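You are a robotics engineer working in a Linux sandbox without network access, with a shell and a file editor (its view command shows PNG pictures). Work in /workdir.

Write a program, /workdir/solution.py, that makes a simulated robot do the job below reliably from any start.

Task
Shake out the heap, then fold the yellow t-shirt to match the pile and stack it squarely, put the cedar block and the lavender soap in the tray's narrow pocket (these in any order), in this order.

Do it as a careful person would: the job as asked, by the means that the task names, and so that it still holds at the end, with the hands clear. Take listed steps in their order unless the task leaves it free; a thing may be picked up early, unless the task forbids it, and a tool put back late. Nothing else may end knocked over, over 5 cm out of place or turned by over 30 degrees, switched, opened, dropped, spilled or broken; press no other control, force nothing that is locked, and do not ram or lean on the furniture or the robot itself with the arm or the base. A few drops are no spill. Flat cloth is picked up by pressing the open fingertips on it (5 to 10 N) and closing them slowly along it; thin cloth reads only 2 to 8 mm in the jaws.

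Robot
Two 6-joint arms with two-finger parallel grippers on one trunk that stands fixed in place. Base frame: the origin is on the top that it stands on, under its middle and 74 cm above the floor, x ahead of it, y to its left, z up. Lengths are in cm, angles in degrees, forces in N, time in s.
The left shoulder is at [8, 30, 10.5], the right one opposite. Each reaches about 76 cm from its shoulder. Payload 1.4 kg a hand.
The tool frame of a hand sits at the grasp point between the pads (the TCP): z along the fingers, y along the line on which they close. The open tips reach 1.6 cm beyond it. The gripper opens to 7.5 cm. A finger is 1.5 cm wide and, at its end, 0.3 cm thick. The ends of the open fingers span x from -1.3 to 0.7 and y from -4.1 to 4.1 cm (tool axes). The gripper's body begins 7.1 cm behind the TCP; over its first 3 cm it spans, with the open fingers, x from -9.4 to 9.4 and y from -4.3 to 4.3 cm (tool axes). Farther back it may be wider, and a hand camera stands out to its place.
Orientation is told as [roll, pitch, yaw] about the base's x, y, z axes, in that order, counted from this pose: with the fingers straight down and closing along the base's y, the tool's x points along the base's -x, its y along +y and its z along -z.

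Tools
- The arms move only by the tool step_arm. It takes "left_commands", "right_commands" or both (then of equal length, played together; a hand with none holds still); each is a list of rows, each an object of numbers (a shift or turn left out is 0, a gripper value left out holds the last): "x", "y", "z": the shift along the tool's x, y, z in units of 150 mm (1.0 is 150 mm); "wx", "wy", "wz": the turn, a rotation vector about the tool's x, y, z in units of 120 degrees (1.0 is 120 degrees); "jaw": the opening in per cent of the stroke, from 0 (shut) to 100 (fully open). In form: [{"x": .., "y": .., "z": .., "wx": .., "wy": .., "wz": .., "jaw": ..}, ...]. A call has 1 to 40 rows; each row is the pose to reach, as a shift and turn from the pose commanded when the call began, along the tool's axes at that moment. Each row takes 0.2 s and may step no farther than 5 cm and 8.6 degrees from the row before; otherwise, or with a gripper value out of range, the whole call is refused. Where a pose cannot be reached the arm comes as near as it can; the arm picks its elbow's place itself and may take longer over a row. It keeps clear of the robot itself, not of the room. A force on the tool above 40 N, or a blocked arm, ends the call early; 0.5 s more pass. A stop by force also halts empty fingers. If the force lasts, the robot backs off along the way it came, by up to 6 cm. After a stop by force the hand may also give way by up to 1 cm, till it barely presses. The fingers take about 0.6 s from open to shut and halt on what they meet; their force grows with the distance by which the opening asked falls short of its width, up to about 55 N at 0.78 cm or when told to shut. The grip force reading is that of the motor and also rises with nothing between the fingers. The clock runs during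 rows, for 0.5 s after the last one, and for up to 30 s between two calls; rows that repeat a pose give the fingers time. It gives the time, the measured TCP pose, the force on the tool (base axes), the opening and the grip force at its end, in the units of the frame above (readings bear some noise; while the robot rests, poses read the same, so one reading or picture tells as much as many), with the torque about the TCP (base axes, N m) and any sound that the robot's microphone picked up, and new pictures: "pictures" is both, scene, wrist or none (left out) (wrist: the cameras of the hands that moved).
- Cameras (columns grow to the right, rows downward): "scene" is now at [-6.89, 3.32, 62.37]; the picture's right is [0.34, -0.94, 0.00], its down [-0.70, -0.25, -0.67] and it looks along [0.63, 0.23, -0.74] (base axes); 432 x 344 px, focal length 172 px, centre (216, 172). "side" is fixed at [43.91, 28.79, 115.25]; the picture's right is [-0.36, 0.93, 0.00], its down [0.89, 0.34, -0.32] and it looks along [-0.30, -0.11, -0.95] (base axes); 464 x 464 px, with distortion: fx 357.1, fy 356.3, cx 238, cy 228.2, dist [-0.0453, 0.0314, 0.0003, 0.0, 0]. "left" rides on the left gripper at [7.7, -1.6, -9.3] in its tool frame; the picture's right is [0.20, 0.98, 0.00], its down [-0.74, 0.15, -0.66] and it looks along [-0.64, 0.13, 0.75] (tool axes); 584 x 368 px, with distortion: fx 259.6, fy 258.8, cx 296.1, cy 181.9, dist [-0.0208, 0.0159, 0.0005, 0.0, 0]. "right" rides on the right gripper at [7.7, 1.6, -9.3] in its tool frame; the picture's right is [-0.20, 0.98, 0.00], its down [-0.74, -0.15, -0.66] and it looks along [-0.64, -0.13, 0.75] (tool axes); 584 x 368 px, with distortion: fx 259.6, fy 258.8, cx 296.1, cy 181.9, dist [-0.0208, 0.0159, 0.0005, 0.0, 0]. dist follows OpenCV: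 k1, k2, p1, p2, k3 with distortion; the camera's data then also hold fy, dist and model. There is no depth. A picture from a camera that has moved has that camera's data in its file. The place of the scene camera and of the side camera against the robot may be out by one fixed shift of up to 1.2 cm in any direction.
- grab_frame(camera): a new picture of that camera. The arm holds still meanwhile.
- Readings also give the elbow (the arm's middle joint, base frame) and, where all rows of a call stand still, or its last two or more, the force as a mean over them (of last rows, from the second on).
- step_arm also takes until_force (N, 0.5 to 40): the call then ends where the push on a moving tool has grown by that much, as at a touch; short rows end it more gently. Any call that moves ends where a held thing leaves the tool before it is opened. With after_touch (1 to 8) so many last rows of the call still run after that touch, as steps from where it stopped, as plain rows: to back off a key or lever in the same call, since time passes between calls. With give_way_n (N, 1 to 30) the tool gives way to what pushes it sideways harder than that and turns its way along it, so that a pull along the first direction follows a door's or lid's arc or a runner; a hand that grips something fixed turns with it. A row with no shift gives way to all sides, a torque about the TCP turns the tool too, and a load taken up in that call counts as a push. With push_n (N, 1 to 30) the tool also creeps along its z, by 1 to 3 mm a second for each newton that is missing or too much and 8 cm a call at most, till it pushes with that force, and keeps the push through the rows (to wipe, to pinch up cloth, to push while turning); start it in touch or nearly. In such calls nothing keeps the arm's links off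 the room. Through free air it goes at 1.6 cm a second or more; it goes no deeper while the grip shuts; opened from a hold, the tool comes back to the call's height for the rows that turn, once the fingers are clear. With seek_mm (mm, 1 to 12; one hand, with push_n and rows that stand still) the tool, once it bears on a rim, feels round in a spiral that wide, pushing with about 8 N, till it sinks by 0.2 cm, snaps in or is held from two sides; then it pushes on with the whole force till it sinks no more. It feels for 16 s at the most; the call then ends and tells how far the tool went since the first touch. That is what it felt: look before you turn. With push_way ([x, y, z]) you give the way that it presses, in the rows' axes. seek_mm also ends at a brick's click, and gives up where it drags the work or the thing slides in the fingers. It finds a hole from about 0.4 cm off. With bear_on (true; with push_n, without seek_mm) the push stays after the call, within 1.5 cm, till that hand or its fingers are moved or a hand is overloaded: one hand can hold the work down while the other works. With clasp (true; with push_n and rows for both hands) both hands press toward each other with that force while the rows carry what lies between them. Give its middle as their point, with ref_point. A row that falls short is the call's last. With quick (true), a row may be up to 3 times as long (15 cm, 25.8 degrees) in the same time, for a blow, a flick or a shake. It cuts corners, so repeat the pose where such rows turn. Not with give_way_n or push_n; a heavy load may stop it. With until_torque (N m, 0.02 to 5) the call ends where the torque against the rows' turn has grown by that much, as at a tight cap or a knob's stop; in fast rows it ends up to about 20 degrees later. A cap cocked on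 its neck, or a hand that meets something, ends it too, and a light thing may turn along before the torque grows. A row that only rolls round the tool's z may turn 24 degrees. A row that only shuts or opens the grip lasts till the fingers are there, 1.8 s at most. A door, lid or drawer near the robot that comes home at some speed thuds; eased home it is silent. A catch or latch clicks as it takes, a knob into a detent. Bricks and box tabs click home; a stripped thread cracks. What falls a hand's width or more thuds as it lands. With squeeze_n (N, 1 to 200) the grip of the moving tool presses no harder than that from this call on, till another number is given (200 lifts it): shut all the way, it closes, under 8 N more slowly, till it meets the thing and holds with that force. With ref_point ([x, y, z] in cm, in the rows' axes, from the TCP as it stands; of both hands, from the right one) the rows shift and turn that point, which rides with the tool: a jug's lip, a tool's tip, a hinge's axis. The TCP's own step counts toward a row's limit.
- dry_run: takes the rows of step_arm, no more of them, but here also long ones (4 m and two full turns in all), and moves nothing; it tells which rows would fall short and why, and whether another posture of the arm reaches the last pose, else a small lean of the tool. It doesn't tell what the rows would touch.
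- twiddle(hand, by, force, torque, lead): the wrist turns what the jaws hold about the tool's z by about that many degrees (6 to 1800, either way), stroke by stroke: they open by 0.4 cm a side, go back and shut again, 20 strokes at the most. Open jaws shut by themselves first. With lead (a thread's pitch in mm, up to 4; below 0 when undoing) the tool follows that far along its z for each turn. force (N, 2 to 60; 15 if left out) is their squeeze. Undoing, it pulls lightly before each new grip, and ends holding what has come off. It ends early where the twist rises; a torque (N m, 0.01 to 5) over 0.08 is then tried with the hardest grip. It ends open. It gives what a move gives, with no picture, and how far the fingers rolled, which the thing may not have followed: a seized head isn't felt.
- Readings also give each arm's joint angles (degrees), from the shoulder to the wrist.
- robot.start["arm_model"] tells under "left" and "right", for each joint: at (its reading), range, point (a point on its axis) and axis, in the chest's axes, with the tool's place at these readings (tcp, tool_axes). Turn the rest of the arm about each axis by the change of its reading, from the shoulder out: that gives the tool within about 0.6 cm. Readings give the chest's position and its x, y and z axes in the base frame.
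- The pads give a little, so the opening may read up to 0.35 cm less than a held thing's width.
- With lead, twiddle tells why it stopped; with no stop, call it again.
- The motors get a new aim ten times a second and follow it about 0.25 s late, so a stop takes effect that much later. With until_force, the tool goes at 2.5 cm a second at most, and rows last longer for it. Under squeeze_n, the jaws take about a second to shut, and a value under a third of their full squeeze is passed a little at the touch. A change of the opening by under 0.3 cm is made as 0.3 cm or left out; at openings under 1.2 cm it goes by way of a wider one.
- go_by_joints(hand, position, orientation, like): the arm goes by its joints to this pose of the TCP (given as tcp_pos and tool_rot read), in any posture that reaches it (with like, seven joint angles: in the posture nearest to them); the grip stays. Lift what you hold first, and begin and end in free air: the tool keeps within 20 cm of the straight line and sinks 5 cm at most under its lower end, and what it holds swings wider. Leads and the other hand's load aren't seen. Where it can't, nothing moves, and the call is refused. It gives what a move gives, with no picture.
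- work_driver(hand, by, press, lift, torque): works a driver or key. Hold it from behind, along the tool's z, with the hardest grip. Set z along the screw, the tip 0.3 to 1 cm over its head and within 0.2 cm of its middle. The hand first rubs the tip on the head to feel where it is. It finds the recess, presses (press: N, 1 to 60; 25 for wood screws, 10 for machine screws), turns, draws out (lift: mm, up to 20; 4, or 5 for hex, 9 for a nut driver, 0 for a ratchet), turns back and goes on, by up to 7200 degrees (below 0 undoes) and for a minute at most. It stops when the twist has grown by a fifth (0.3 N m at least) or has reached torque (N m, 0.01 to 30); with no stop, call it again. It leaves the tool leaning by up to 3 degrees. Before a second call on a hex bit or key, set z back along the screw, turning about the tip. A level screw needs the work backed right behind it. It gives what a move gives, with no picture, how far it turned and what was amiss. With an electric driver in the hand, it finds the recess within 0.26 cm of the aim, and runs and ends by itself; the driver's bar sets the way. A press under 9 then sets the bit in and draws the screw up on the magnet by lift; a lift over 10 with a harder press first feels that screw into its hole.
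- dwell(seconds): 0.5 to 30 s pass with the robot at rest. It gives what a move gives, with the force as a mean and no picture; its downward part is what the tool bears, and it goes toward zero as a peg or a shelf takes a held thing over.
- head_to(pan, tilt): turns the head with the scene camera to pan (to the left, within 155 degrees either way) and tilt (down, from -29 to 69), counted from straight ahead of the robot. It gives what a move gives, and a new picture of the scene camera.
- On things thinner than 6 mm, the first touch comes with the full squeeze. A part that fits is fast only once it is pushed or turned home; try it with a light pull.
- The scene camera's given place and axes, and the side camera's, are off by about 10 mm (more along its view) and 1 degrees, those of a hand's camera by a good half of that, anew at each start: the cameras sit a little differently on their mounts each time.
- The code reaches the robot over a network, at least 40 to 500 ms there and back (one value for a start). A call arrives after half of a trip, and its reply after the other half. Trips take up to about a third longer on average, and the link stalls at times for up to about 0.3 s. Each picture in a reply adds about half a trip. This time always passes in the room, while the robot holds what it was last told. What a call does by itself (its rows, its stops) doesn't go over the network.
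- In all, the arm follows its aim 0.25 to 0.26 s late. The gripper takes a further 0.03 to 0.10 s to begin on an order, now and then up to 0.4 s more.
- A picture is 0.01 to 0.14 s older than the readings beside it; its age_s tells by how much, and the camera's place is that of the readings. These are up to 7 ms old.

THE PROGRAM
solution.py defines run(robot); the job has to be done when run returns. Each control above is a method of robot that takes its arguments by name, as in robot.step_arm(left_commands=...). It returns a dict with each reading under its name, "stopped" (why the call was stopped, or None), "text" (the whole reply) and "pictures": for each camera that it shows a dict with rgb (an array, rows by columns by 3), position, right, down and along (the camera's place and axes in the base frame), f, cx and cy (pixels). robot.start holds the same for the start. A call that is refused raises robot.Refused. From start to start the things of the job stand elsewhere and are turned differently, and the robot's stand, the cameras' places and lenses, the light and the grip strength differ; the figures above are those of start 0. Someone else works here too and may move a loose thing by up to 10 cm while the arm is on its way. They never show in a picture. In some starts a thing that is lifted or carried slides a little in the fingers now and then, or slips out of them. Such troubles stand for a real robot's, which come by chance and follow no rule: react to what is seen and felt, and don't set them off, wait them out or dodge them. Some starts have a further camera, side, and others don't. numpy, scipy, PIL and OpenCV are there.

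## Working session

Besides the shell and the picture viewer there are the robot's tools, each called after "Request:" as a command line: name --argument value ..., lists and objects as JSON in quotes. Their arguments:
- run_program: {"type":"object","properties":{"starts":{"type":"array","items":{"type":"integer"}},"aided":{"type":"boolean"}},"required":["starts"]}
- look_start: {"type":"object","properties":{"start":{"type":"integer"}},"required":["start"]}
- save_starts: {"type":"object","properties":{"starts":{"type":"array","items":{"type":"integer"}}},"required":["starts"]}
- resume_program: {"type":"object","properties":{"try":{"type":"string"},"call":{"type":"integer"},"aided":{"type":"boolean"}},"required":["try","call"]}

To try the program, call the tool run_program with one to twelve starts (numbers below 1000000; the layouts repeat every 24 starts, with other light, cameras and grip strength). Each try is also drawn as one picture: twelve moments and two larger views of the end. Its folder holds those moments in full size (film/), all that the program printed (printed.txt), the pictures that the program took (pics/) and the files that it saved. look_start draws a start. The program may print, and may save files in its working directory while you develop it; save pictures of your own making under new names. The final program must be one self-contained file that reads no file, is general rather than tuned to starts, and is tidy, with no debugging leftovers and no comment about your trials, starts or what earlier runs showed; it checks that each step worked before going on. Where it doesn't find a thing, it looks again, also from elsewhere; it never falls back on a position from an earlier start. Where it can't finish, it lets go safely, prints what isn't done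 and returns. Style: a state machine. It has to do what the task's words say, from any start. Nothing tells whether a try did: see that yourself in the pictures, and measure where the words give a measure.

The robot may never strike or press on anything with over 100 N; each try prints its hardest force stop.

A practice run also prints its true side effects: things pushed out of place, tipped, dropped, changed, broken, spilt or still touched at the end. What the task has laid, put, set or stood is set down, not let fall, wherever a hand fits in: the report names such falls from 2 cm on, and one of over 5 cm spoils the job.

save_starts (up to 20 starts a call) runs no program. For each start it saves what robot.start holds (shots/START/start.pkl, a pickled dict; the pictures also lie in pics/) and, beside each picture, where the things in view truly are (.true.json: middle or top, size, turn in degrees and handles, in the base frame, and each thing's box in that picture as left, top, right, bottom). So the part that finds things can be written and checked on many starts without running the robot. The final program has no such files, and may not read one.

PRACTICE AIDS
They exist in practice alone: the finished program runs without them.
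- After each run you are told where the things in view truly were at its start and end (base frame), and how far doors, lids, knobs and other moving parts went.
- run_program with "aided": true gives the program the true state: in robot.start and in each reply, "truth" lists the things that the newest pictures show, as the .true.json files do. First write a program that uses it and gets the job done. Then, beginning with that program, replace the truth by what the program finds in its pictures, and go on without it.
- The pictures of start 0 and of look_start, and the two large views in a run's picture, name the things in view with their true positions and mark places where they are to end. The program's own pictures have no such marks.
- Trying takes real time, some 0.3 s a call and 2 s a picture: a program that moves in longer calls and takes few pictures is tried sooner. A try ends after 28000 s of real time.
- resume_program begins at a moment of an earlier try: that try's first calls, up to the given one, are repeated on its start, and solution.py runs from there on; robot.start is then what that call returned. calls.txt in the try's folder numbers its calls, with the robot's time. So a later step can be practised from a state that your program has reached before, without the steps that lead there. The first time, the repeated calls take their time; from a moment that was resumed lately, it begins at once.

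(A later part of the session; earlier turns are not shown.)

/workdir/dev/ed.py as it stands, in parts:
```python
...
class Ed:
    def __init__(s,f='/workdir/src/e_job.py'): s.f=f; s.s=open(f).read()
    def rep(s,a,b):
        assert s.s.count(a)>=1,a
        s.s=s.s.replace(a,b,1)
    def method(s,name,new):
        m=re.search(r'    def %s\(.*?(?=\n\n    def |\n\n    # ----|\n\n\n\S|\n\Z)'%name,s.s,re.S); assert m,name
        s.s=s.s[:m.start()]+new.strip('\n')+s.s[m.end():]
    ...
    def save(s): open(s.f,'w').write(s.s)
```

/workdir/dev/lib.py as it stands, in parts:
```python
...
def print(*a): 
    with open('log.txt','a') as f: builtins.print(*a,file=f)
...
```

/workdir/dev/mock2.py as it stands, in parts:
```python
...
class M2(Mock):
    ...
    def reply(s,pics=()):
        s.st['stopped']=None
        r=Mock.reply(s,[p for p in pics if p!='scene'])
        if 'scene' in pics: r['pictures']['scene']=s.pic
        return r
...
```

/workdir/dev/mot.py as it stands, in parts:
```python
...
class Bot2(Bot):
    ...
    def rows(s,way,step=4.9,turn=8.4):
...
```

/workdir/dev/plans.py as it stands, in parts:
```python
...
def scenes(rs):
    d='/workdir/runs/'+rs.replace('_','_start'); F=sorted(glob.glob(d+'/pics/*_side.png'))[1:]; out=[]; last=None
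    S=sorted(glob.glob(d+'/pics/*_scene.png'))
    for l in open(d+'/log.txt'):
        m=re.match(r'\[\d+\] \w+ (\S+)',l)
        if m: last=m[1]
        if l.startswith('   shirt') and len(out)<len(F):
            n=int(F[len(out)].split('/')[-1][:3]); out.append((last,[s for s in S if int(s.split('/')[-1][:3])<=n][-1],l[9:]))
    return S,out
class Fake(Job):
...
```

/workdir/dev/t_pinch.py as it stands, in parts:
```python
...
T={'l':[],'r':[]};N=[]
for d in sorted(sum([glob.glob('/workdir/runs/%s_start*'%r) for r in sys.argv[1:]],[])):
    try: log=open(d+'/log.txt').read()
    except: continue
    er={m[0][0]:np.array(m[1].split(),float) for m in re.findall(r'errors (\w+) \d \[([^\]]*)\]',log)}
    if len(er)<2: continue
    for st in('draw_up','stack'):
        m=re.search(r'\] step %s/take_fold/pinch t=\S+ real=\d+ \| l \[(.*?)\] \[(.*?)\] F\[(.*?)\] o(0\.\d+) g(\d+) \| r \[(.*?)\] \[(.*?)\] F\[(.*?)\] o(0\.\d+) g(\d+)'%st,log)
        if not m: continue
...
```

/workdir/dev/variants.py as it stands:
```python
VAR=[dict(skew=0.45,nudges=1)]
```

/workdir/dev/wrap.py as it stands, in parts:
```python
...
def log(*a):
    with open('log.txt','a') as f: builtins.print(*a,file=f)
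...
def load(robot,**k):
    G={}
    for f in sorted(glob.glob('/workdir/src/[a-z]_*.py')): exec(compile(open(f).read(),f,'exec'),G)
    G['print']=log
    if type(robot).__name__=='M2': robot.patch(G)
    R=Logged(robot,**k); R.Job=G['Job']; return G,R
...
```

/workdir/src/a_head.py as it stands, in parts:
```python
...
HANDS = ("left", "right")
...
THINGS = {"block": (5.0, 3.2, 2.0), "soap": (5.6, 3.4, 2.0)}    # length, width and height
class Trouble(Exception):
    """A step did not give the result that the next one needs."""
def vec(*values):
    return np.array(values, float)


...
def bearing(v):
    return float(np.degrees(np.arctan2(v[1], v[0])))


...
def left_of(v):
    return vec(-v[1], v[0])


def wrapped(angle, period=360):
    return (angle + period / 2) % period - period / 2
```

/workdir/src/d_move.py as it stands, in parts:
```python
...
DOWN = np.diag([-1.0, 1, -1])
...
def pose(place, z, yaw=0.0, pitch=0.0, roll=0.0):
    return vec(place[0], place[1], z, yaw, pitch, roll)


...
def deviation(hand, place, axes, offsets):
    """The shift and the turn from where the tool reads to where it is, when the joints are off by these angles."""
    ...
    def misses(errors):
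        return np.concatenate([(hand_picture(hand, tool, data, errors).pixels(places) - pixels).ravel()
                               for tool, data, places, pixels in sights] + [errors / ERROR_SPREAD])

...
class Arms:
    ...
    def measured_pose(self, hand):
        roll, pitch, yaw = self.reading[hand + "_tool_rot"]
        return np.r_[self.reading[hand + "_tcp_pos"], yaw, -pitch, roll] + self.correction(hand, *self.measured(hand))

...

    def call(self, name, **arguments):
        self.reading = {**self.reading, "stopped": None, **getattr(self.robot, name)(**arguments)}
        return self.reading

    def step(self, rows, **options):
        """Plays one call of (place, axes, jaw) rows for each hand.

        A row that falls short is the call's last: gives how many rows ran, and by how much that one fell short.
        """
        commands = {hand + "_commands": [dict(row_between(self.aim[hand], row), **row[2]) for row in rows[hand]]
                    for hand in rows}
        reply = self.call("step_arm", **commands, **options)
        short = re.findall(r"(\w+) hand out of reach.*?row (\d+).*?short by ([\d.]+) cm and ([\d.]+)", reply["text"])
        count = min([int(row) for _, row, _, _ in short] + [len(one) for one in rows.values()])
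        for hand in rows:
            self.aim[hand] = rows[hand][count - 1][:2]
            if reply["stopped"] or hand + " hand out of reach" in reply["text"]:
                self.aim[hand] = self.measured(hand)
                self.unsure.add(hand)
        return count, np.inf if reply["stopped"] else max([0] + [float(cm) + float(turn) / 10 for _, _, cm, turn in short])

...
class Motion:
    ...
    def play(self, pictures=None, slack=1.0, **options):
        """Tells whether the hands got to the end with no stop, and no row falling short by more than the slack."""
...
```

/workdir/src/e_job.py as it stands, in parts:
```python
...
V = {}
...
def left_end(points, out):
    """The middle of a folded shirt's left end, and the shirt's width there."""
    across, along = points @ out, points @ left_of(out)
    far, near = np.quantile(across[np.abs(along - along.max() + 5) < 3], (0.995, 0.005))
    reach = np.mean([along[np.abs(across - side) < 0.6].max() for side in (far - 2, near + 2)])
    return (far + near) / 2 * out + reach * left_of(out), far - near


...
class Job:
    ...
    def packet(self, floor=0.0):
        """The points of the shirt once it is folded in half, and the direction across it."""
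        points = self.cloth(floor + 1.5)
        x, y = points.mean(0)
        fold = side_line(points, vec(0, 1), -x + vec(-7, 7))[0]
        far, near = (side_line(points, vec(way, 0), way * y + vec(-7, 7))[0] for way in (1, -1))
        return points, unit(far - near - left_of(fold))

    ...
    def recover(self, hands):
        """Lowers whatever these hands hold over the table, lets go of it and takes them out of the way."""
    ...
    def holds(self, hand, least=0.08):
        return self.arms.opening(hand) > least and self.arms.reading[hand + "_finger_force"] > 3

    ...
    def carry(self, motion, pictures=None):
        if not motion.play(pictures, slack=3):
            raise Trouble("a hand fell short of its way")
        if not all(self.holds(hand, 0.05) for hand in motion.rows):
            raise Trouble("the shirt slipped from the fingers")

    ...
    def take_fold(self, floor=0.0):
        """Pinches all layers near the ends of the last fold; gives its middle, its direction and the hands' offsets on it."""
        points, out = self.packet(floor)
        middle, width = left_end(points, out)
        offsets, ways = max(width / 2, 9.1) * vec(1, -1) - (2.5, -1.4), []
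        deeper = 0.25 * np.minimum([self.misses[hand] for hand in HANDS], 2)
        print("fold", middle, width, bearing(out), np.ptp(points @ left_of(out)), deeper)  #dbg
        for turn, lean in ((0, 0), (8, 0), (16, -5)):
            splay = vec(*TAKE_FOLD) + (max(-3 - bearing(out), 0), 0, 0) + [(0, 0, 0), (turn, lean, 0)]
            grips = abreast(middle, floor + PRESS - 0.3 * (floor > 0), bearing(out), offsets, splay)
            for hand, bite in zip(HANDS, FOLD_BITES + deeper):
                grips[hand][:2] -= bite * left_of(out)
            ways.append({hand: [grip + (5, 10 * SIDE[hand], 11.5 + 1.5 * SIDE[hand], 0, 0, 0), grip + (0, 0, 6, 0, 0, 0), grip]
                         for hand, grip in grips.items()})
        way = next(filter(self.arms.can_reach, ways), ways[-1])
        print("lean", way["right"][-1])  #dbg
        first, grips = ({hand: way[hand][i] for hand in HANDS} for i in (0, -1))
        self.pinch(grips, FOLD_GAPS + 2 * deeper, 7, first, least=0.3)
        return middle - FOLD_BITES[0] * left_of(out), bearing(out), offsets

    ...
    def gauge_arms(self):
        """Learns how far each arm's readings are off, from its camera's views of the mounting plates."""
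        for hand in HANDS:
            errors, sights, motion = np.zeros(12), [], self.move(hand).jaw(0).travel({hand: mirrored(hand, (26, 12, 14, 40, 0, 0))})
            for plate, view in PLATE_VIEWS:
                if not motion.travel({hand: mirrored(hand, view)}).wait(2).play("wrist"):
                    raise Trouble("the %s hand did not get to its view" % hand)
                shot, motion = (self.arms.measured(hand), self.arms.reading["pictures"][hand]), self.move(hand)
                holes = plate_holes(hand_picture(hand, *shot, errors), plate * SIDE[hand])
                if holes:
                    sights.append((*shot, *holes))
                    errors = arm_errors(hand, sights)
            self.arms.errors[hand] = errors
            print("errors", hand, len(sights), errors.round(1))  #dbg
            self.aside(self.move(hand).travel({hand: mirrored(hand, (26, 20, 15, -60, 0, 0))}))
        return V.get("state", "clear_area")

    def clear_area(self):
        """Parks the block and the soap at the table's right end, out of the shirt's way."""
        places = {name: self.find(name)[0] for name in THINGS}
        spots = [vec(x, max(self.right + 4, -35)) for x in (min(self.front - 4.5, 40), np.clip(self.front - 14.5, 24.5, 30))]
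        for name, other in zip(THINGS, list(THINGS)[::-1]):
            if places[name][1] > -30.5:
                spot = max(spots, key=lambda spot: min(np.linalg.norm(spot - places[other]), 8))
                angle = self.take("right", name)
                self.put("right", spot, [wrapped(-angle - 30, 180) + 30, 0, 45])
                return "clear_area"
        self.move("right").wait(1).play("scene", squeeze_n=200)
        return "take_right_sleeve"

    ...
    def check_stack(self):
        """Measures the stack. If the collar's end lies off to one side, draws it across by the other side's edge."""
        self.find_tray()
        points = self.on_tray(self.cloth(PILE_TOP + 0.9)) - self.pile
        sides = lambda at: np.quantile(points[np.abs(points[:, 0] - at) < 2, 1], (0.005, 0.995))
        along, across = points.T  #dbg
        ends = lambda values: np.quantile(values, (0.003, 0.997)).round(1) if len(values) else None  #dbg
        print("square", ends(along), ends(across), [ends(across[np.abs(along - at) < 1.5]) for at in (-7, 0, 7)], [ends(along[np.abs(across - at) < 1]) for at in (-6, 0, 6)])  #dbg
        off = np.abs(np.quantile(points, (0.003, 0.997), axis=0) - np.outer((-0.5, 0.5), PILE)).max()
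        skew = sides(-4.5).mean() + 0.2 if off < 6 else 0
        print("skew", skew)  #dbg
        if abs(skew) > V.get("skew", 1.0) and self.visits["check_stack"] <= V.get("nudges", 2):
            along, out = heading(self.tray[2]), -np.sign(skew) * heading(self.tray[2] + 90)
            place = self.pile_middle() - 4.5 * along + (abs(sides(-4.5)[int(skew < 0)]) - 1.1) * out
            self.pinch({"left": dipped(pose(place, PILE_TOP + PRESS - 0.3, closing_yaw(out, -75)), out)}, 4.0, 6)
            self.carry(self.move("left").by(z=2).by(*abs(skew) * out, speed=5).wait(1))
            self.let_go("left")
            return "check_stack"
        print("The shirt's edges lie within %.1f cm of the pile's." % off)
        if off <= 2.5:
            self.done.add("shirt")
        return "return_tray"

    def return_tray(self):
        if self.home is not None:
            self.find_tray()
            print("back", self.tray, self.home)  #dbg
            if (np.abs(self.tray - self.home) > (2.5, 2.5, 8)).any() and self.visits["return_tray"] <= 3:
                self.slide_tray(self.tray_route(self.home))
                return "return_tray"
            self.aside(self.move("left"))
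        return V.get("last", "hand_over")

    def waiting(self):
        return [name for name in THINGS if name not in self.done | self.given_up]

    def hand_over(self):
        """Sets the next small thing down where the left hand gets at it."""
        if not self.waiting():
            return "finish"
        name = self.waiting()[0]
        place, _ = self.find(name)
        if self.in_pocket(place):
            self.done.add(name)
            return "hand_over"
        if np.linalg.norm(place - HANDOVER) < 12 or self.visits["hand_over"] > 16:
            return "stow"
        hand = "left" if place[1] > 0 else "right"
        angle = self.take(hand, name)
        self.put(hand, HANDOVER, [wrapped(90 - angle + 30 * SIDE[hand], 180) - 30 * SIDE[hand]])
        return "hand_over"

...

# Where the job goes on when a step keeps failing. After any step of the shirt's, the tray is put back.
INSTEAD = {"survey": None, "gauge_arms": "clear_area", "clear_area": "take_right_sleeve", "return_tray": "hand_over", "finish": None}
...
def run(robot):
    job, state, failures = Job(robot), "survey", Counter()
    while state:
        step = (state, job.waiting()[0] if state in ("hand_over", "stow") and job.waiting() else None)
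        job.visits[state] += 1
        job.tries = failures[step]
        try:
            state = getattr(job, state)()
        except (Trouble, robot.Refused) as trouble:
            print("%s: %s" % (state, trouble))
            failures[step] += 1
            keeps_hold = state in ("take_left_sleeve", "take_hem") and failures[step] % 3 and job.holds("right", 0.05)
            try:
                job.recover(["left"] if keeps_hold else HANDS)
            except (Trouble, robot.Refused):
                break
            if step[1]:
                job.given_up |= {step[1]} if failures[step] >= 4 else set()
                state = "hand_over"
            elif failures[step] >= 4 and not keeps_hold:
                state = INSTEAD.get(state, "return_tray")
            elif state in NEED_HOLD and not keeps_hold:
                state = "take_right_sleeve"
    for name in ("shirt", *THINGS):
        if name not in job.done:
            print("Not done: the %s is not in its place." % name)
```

View /workdir/out/a.png

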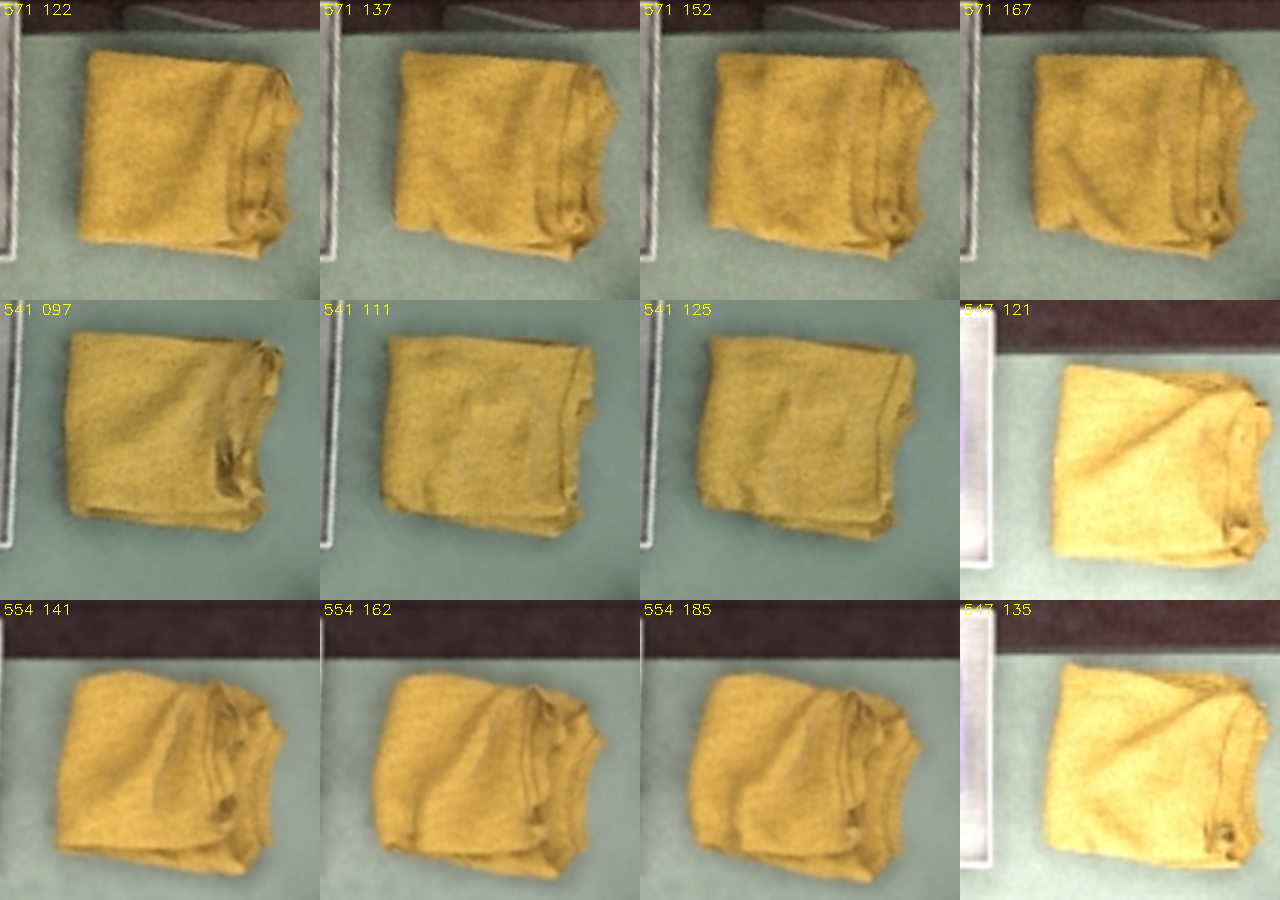

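```bash
cd /workdir/dev; sed -n 1,40p plans.py; cat > t_pinch2.py <<'E'
"""local inset of the fold pinches against their opening"""
from plans import *
T={'l':[],'r':[]};N=[]
for d in sorted(sum([glob.glob('/workdir/runs/%s_start*'%r) for r in sys.argv[1:]],[])):
    rs=d.split('/')[-1].replace('_start','_')
    try: log=open(d+'/log.txt').read(); j=Fake(rs)
    except Exception as e: continue
    er={m[0][0]:np.array(m[1].split(),float) for m in re.findall(r'errors (\w+) \d \[([^\]]*)\]',log)}
    for st,pre,floor in(('draw_up','draw_up/find_tray',0),('stack','shift_tray/aside',4.7)):
        m=re.search(r'\] step %s/take_fold/pinch t=\S+ real=\d+ \| l \[(.*?)\] \[(.*?)\] F\[(.*?)\] o(0\.\d+) g(\d+) \| r \[(.*?)\] \[(.*?)\] F\[(.*?)\] o(0\.\d+) g(\d+)'%st,log)
        c=[f for s,f,l in j.P if s.startswith(pre)]
        if not m or not c: continue
        j.pic=load(c[0]); P,out=j.packet(floor); mid,w=left_end(P,out); al=left_of(out); A,C=P@al-mid@al,P@out
        band=lambda lo,hi: np.quantile(C[(A>-hi)&(A<-lo)],(.995,.005))
        N.append(rs+' '+st[:2])
        for k,(h,hand) in enumerate((('l','left'),('r','right'))):
            p,r,F,o,g=m.groups()[5*k:5*k+5]; p,r,F=[np.array(x.split(','),float) for x in(p,r,F)]
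            ax=Rotation.from_euler('xyz',r,degrees=True).as_matrix()@DOWN
            sh,tu=deviation(hand,p,ax,er[h][:6]); tip=(p+sh+1.6*(tu@ax)[:,2])[:2]; s=1-2*k
            reach=A[np.abs(C-tip@out)<0.6].max() if (np.abs(C-tip@out)<0.6).any() else 0
            T[h].append([float(o),w,s*(w/2*s+mid@out-tip@out),s*(band(1.5,4)[k]-tip@out),s*(band(0.5,2)[k]-tip@out),reach-(tip-mid)@al,bearing(out),wrapped(r[2]-bearing(out))])
H='open w inset local corner bite dir yaw'.split()
for h in 'rl':
    A=np.array(T[h]); print(h,len(A),' '*6,*['%6s'%x for x in H])
    o=np.argsort(A[:,0])
    for i in o[:16 if h=='r' else 7]: print(N[i],*['%6.2f'%x for x in A[i]])
    for q in np.array_split(o,5): print('quint     ',*['%6.2f'%x for x in A[q].mean(0)])
    print('sd        ',*['%6.2f'%x for x in A.std(0)]); print('r         ',*['%6.2f'%x for x in np.corrcoef(A.T)[0]])
    for q in np.array_split(np.argsort(A[:,3]),6): print('by local  ',*['%6.2f'%x for x in A[q].mean(0)], (A[q,0]<0.3).mean().round(2))
E
python3 t_pinch2.py 046 048 050 051
```

```text
"""plans.py state[:k] RUN_START... -> out/a.png : the program's own plan view with the shirt mask. env S,N,X,Y,Z"""
import sys,glob,re,os
from cam import load,grid
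G={}
for f in sorted(glob.glob('/workdir/src/[a-e]_*.py')): exec(compile(open(f).read(),f,'exec'),G)
globals().update({k:v for k,v in G.items() if k not in('load','grid')})
E=os.environ.get
def scenes(rs):
    d='/workdir/runs/'+rs.replace('_','_start'); F=sorted(glob.glob(d+'/pics/*_side.png'))[1:]; out=[]; last=None
    S=sorted(glob.glob(d+'/pics/*_scene.png'))
    for l in open(d+'/log.txt'):
        m=re.match(r'\[\d+\] \w+ (\S+)',l)
        if m: last=m[1]
        if l.startswith('   shirt') and len(out)<len(F):
            n=int(F[len(out)].split('/')[-1][:3]); out.append((last,[s for s in S if int(s.split('/')[-1][:3])<=n][-1],l[9:]))
    return S,out
class Fake(Job):
    def __init__(s,rs):
        S,s.P=scenes(rs); s.mount,s.tint,s.front,s.right=calibrate(load(S[1])); s.tray=None; s.tries=0; s.pile=vec(3.2,0)
    def pick(s,n):
        n,_,k=n.partition(':'); c=[(f,l) for st,f,l in s.P if st.split('/')[0]==n and 'far_view' not in st and not st.endswith('/look')]
        f,l=c[int(k or -1)]; s.pic=load(f); s.truth=l; return f
    def look(s,head=None): return s.pic
def draw(plan,mask=None,txt='',S=5,X=(0,58),Y=(-30,32),pts=()):
    im=np.uint8(np.clip(plan.rgb[:,:,::-1],0,255)).copy()
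    if mask is not None: im[mask&~ndimage.binary_erosion(mask)]=(255,0,0)
    xs=np.arange(X[1],X[0],-1/S); ys=np.arange(Y[1],Y[0],-1/S); A,B=np.meshgrid(xs,ys,indexing='ij')
    im=cv2.remap(im,np.float32((B-plan.origin[1])/plan.cell),np.float32((A-plan.origin[0])/plan.cell),cv2.INTER_LINEAR)
    for p in pts: cv2.circle(im,(int((Y[1]-p[1])*S),int((X[1]-p[0])*S)),3,(0,0,255),-1)
    for i,t in enumerate(txt.split('\n')): cv2.putText(im,t,(3,14+14*i),0,.45,(0,255,255),1)
    return im
if __name__=='__main__':
    L=[]
    for rs in sys.argv[2:]:
        j=Fake(rs)
        for n in sys.argv[1].split(','):
            try: j.pick(n); plan,mask=j.shirt(float(E('Z',.5)))
            except (IndexError,Trouble): continue
            L.append(draw(plan,mask,rs+' '+n,float(E('S',4.2)),eval(E('X','0,58')),eval(E('Y','-30,32'))))
    cv2.imwrite('/workdir/out/a.png',grid(L,int(E('N',6))))
r 90          open      w  inset  local corner   bite    dir    yaw
050_533 dr   0.00  17.59   1.08   1.12   0.57   0.38  -4.95  28.95
050_529 st   0.00  17.59   0.79   0.50   0.01  -0.80  -5.12  22.12
048_513 st   0.00  17.33  -3.58  -3.52  -3.51   2.56  -1.91  33.91
051_571 dr   0.00  19.85   1.91   1.85   1.35   1.32  -6.35  38.35
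051_571 st   0.00  18.26   1.45   1.19   0.92   0.43   0.35  26.65
048_506 dr   0.17  19.73   1.82   1.69   1.51   0.61  -3.46  23.46
050_506 dr   0.17  19.19   1.98   1.99   1.94  -0.40  -0.53  23.53
046_463 st   0.19  17.37   1.03   1.08   0.93   0.57  -3.41  26.41
046_445 dr   0.20  18.65   1.12   0.96   0.57   0.21  -5.48  26.48
051_541 st   0.22  17.92   1.72   1.55   0.94   1.80  -4.83  30.83
051_541 dr   0.28  18.86   1.67   1.64   1.31   0.89  -4.42  29.42
048_519 st   0.28  18.32   1.93   1.69   0.75   1.47  -1.48  27.48
051_540 st   0.29  17.80   1.68   1.76   1.40   1.46  -4.60  27.60
051_547 dr   0.29  19.31   1.42   1.37   0.92   0.69  -4.00  28.00
051_554 st   0.31  19.79   2.04   1.80   1.10   1.79  -7.64  30.64
051_539 st   0.31  18.30   2.05   1.68   0.80   2.07  -4.05  29.05
quint        0.19  18.47   1.28   1.16   0.73   0.97  -3.71  28.04
quint        0.35  18.32   1.64   1.62   1.47   1.05  -4.01  26.68
quint        0.43  18.67   1.87   1.84   1.60   1.46  -4.29  26.79
quint        0.51  18.74   1.96   1.93   1.67   1.46  -3.97  26.69
quint        0.61  18.72   2.17   2.14   1.92   1.46  -3.28  26.45
sd           0.16   0.77   0.66   0.68   0.74   0.61   2.17   3.06
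r            1.00   0.14   0.56   0.58   0.58   0.39   0.06  -0.18
by local     0.24  18.04   0.93   0.82   0.48   0.80  -3.46  26.73 0.47
by local     0.36  18.45   1.68   1.57   1.22   1.24  -4.23  26.50 0.2
by local     0.41  18.58   1.84   1.77   1.44   1.56  -3.82  26.89 0.13
by local     0.46  18.72   1.95   1.91   1.68   1.41  -3.61  27.08 0.07
by local     0.48  18.87   2.05   2.06   1.84   1.33  -4.24  27.51 0.07
by local     0.55  18.85   2.25   2.30   2.20   1.33  -3.74  26.87 0.0
l 90          open      w  inset  local corner   bite    dir    yaw
048_523 dr   0.14  19.43   0.82   0.82   0.74   2.26  -5.25   3.25
051_554 dr   0.24  19.88   2.39   2.23   1.74   1.08  -8.74  21.74
048_513 st   0.25  17.33   6.88   6.57   6.23  -0.27  -1.91  18.91
051_554 st   0.31  19.79   2.46   2.51   2.49   1.25  -7.64  20.64
050_533 dr   0.35  17.59   2.21   2.16   1.27   0.82  -4.95  15.95
046_432 dr   0.43  18.67   2.02   2.05   1.91   1.87  -3.83  10.83
046_432 st   0.43  18.20   2.13   1.98   1.35   0.98  -5.92  10.92
quint        0.42  18.68   2.50   2.39   2.07   1.19  -3.95  12.56
quint        0.52  18.71   2.36   2.27   2.08   1.37  -3.42  13.69
quint        0.54  18.65   2.34   2.29   2.12   1.32  -4.40  12.29
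quint        0.57  18.15   2.22   2.12   1.95   1.42  -4.59  13.92
quint        0.63  18.73   2.37   2.25   2.10   1.62  -2.91  13.85
sd           0.09   0.77   0.57   0.60   0.64   0.34   2.17   3.42
r            1.00  -0.05  -0.15  -0.16  -0.10   0.34   0.19   0.04
by local     0.52  18.31   1.89   1.58   1.45   1.55  -3.39  12.92 0.07
by local     0.56  18.14   2.14   1.95   1.76   1.52  -4.70  13.30 0.0
by local     0.53  18.76   2.27   2.20   1.83   1.42  -5.04  14.44 0.07
by local     0.55  18.88   2.44   2.36   2.17   1.34  -3.70  12.24 0.0
by local     0.53  18.69   2.47   2.50   2.29   1.26  -3.71  13.11 0.0
by local     0.53  18.73   2.94   2.97   2.87   1.21  -2.56  13.56 0.07
```

```bash
cd /workdir/dev; cp ../src/e_job.py e_job_051.py; cp ../src/d_move.py d_move_051.py; cat ed.py; cat build.py; cat wrap.py; python3 - <<'E'
from ed import Ed
e=Ed('/workdir/src/d_move.py')
e.rep('''        A row that falls short is the call's last: gives how many rows ran, and by how much that one fell short.
''','''        A row that falls short or is stopped is the call's last: gives how many rows ran, and by how much it fell short.
''')
e.rep('''        count = min([int(row) for _, row, _, _ in short] + [len(one) for one in rows.values()])
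''','''        lasts = [row for _, row, _, _ in short] + re.findall(r"stopped in row (\\d+)", reply["text"])
        count = min([*map(int, lasts), *map(len, rows.values())])
''')
e.method('play','''    def play(self, pictures=None, slack=1.0, jolts=0, **options):
        """Tells whether the hands got to the end with no stop, and no row falling short by more than the slack.

        So many stops by force are passed over, if nothing presses on the hands any more after them.
        """
        done, count = 0, len(next(iter(self.rows.values())))
        while done < count:
            options.update({"quick": True} if self.quick else {})
            options.update({"pictures": pictures} if pictures and done + 40 >= count else {})
            ran, short = self.arms.step({hand: rows[done:done + 40] for hand, rows in self.rows.items()}, **options)
            if jolts and self.arms.jolted():
                jolts, ran = jolts - 1, max(ran - 2, 0)
            elif short > slack:
                self.arms.pose.update({hand: self.arms.measured_pose(hand) for hand in self.rows})
                return False
            done, self.quick = done + ran, self.quick or short > 0
        self.arms.pose.update(self.pose)
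        return True
''')
e.rep('''    def call(self, name, **arguments):
''','''    def jolted(self):
        """Whether the last call was stopped by a force that is gone again."""
        forces = [np.linalg.norm(self.reading[hand + "_contact_force"]) for hand in HANDS]
        return "force" in (self.reading["stopped"] or "") and max(forces) < 15

    def call(self, name, **arguments):
''')
e.save()
e=Ed('/workdir/src/e_job.py')
e.rep("if not motion.play(pictures, slack=3):\n            raise Trouble(\"a hand fell short","if not motion.play(pictures, slack=3, jolts=2):\n            raise Trouble(\"a hand fell short")
e.rep('''        offsets, ways = max(width / 2, 9.1) * vec(1, -1) - (2.5, -1.4), []
        deeper = 0.25 * np.minimum([self.misses[hand] for hand in HANDS], 2)
''','''        deeper, ways = 0.25 * np.minimum([self.misses[hand] for hand in HANDS], 2), []
        offsets = vec(7.0, -7.3) + 0.3 * max(width - 18.2, 0) * vec(1, -1) + deeper[1] - deeper[0]
''')
e.rep('V = {}\n','')
e.rep('return V.get("state", "clear_area")','return "clear_area"')
e.rep('abs(skew) > V.get("skew", 1.0) and self.visits["check_stack"] <= V.get("nudges", 2)','abs(skew) > 1.1 and self.visits["check_stack"] <= 2')
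e.rep('return V.get("last", "hand_over")','return "hand_over"')
e.rep('elif failures[step] >= 4 and not keeps_hold:','elif failures[step] >= 5 and not keeps_hold:')
e.save()
E
grep -n "stopped" ../runs/051_start535/log.txt | head -2 | cut -c1-200
```

```text
import re
class Ed:
    def __init__(s,f='/workdir/src/e_job.py'): s.f=f; s.s=open(f).read()
    def rep(s,a,b):
        assert s.s.count(a)>=1,a
        s.s=s.s.replace(a,b,1)
    def method(s,name,new):
        m=re.search(r'    def %s\(.*?(?=\n\n    def |\n\n    # ----|\n\n\n\S|\n\Z)'%name,s.s,re.S); assert m,name
        s.s=s.s[:m.start()]+new.strip('\n')+s.s[m.end():]
    def func(s,name,new):
        m=re.search(r'(?<=\n)def %s\(.*?(?=\n\n\n\S|\n\Z)'%name,s.s,re.S); assert m,name
        s.s=s.s[:m.start()]+new.strip('\n')+s.s[m.end():]
    def save(s): open(s.f,'w').write(s.s)
"""build.py dev|final -> /workdir/solution.py"""
import sys,glob,re
src=''.join(open(f).read() for f in sorted(glob.glob('/workdir/src/[a-z]_*.py')))
if sys.argv[1]=='final':
    src=re.sub(r'(?m)^.*#dbg\n','',src); assert not re.search(r'\bV\b',src)
else:
    w=open('/workdir/dev/wrap.py').read(); w=w[:w.index('def load')]+w[w.index('def safe'):]
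    src+='\n'+w+open('/workdir/dev/bulk.py').read()+open('/workdir/dev/gapcheck.py').read().split('\n',1)[1]+open('/workdir/dev/variants.py').read()+'''
_run=run; print=log
@safe
def run(robot):
    globals().setdefault('V',{}).update(VAR[number()//24%len(VAR)]); log(V)
    if type(robot).__name__=='M2': robot.patch(globals())
    R=Logged(robot); R.Job=Job
    if V.get('stop'): setattr(Job,V['stop'],lambda job:None)
    _run(R)
'''
open(sys.argv[2] if len(sys.argv)>2 else '/workdir/solution.py','w').write(src)
"""Development harness: logs calls and truth, takes side pictures."""
import glob,os,time,traceback,builtins,numpy as np
def log(*a):
    with open('log.txt','a') as f: builtins.print(*a,file=f)
def number(): return int(os.getcwd().split('start')[-1].split('_')[0])
class Logged:
    def __init__(s,r,side=True): s.r=r;s.start=r.start;s.Refused=r.Refused;s.n=0;s.t0=time.time();s.side=side;s.truth={};s.take(r.start);s.job=None
    def take(s,r):
        for t in r.get('truth') or []:
            if t['name']!='folded t-shirt' or t['centre'][2]>2.5: s.truth[t['name']]=t
    def __getattr__(s,name):
        def f(**k):
            assert time.time()-s.t0<3600,'dev time limit'
            r=getattr(s.r,name)(**k); s.n+=1; s.take(r)
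            import sys; fr=sys._getframe(1); names=[]
            while fr:
                if isinstance(fr.f_locals.get('self'),s.Job) and not fr.f_code.co_name.startswith('<'): names.append(fr.f_code.co_name)
                fr=fr.f_back
            if name=='dry_run':
                pass
                if 'fall short' in r['text']: log('   dry',' / '.join(l[:110] for l in r['text'].replace('hand would fall short','').replace('the arm would meet','').split('\n') if 'row' in l))
                return r
            line=f"[{s.n}] {name[:4]} {'/'.join(names[::-1])} t={r.get('time_s')} real={time.time()-s.t0:.0f}"+(' STOP:'+str(r['stopped']) if r.get('stopped') else '')
            for h in('left','right'):
                if k.get(h+'_commands') or k.get('hand')==h:
                    line+=f" | {h[0]} {np.round(r[h+'_tcp_pos'],1).tolist()} {np.round(r[h+'_tool_rot']).astype(int).tolist()} F{np.round(r[h+'_contact_force']).astype(int).tolist()} o{r[h+'_opening']} g{r[h+'_finger_force']:.0f}"
            if name!='grab_frame': log(line.replace(', ',','))
            for l in r.get('text','').split('\n'):
                if l and (not l.startswith(('taken','time_s','left','right','chest','head','stop')) or ' hand ' in l): log('   >',l[:260])
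            if s.side and 'scene' in r['pictures'] and s.n>4 and names[-1] not in('survey','clear_area'):
                r2=s.r.grab_frame(camera='side'); s.n+=1; s.take(r2)
                t=s.truth.get('yellow t-shirt')
                if t: log('   shirt',str([t.get('own_corners'),'neck',t.get('neck'),'open',t.get('lies_open'),'top',t.get('top_z')]).replace(' ',''))
            return r
        return f
def load(robot,**k):
    G={}
    for f in sorted(glob.glob('/workdir/src/[a-z]_*.py')): exec(compile(open(f).read(),f,'exec'),G)
    G['print']=log
    if type(robot).__name__=='M2': robot.patch(G)
    R=Logged(robot,**k); R.Job=G['Job']; return G,R
def safe(f):
    def g(robot):
        try: f(robot)
        except Exception as e: log(traceback.format_exc()); builtins.print('EXC',repr(e)[:200])
    return g
47:[48] step spread/carry t=101.2 real=779 STOP:stopped in row 6 (left hand): the force on the tool passed its limit at 40 N (the readings are from after the stop); the commanded pose is now the measu
50:[50] step recover t=103.7 real=894 STOP:stopped in row 9 (right hand): the force on the tool passed its limit at 40 N (the readings are from after the stop); the commanded pose is now the measured 
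```

```bash
cd /workdir/dev; python3 - <<'E'
from ed import Ed
e=Ed('/workdir/src/d_move.py')
e.rep('''re.findall(r"stopped in row (\\d+)", reply["text"])''','''re.findall(r"in row (\\d+)", reply["stopped"] or "")''')
e.save()
e=Ed('/workdir/src/e_job.py')
i=e.s.index('# Where the job goes on when a step keeps failing')
e.s=e.s[:i].rstrip('\n')+'''

    # ---- after a step has failed

    def after(self, state, failures):
        """Makes the hands safe after this state has failed so many times, and gives the state to go on with."""
        holding = [hand for hand in HANDS if self.holds(hand, 0.05)]
        if state in TWO_HANDED and len(holding) == 2 and failures % 3:
            return TWO_HANDED[state]
        if state in RIGHT_HANDED and "right" in holding and failures % 3:
            self.recover(["left"])
            return state
        self.recover(HANDS)
        if state in ("hand_over", "stow"):
            self.given_up.update(self.waiting()[:1] if failures >= 4 else ())
            return "hand_over"
        if failures >= 5:
            return INSTEAD.get(state, "return_tray")
        return "take_right_sleeve" if state in (*TWO_HANDED, *RIGHT_HANDED) else state


# States that begin with the shirt in the right hand or in both; with the latter, the state that can start over in that hold.
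RIGHT_HANDED = ("take_left_sleeve", "take_hem")
TWO_HANDED = {"shake_out": "shake_out", "spread": "spread", "fold_near": "spread"}
# Where the job goes on when a state keeps failing. After any of the shirt's, the tray is put back.
INSTEAD = {"survey": None, "gauge_arms": "clear_area", "clear_area": "take_right_sleeve", "return_tray": "hand_over", "finish": None}


def run(robot):
    job, state, failures = Job(robot), "survey", Counter()
    while state:
        step = (state, *job.waiting()[:1])
        job.visits[state] += 1
        job.tries = failures[step]
        try:
            state = getattr(job, state)()
        except (Trouble, robot.Refused) as trouble:
            print("%s: %s" % (state, trouble))
            failures[step] += 1
            try:
                state = job.after(state, failures[step])
            except (Trouble, robot.Refused):
                state = None
    for name in ("shirt", *THINGS):
        if name not in job.done:
            print("Not done: the %s is not in its place." % name)
'''
e.save()
E
echo "VAR=[{}]" > variants.py; python3 build.py dev; cd ..; FRONT=36.9 timeout 500 python3 dev/mock2.py 0 | tail -5; tail -5 /tmp/mock_start0/log.txt | cut -c1-200; grep -c . /tmp/mock_start0/log.txt; grep -n "Traceback\|Error" /tmp/mock_start0/log.txt
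```

```text
mock time 307.6
[149] step stow/aside t=305.3 real=5 | l [24.0,42.0,14.9] [0,0,0] F[1,0,0] o2.0 g50
   shirt [[[35.7,15.4,0.1],[28.5,14.5,0.1],[22.8,24.7,0.1],[33.3,7.2,0.1]],'neck',[19.4,17.1,0.5],'open',0.2,'top',11.1]
[151] step finish/far_view t=307.6 real=5 | l [27.0,-10.0,16.2] [-8,-13,-29] F[1,0,0] o2.0 g50
   shirt [[[35.7,15.4,0.1],[28.5,14.5,0.1],[22.8,24.7,0.1],[33.3,7.2,0.1]],'neck',[19.4,17.1,0.5],'open',0.2,'top',11.1]
Not done: the shirt is not in its place.
183
```

```bash
cd /workdir; cp solution.py dev/sol_052.py
```

```text
(no output)
```

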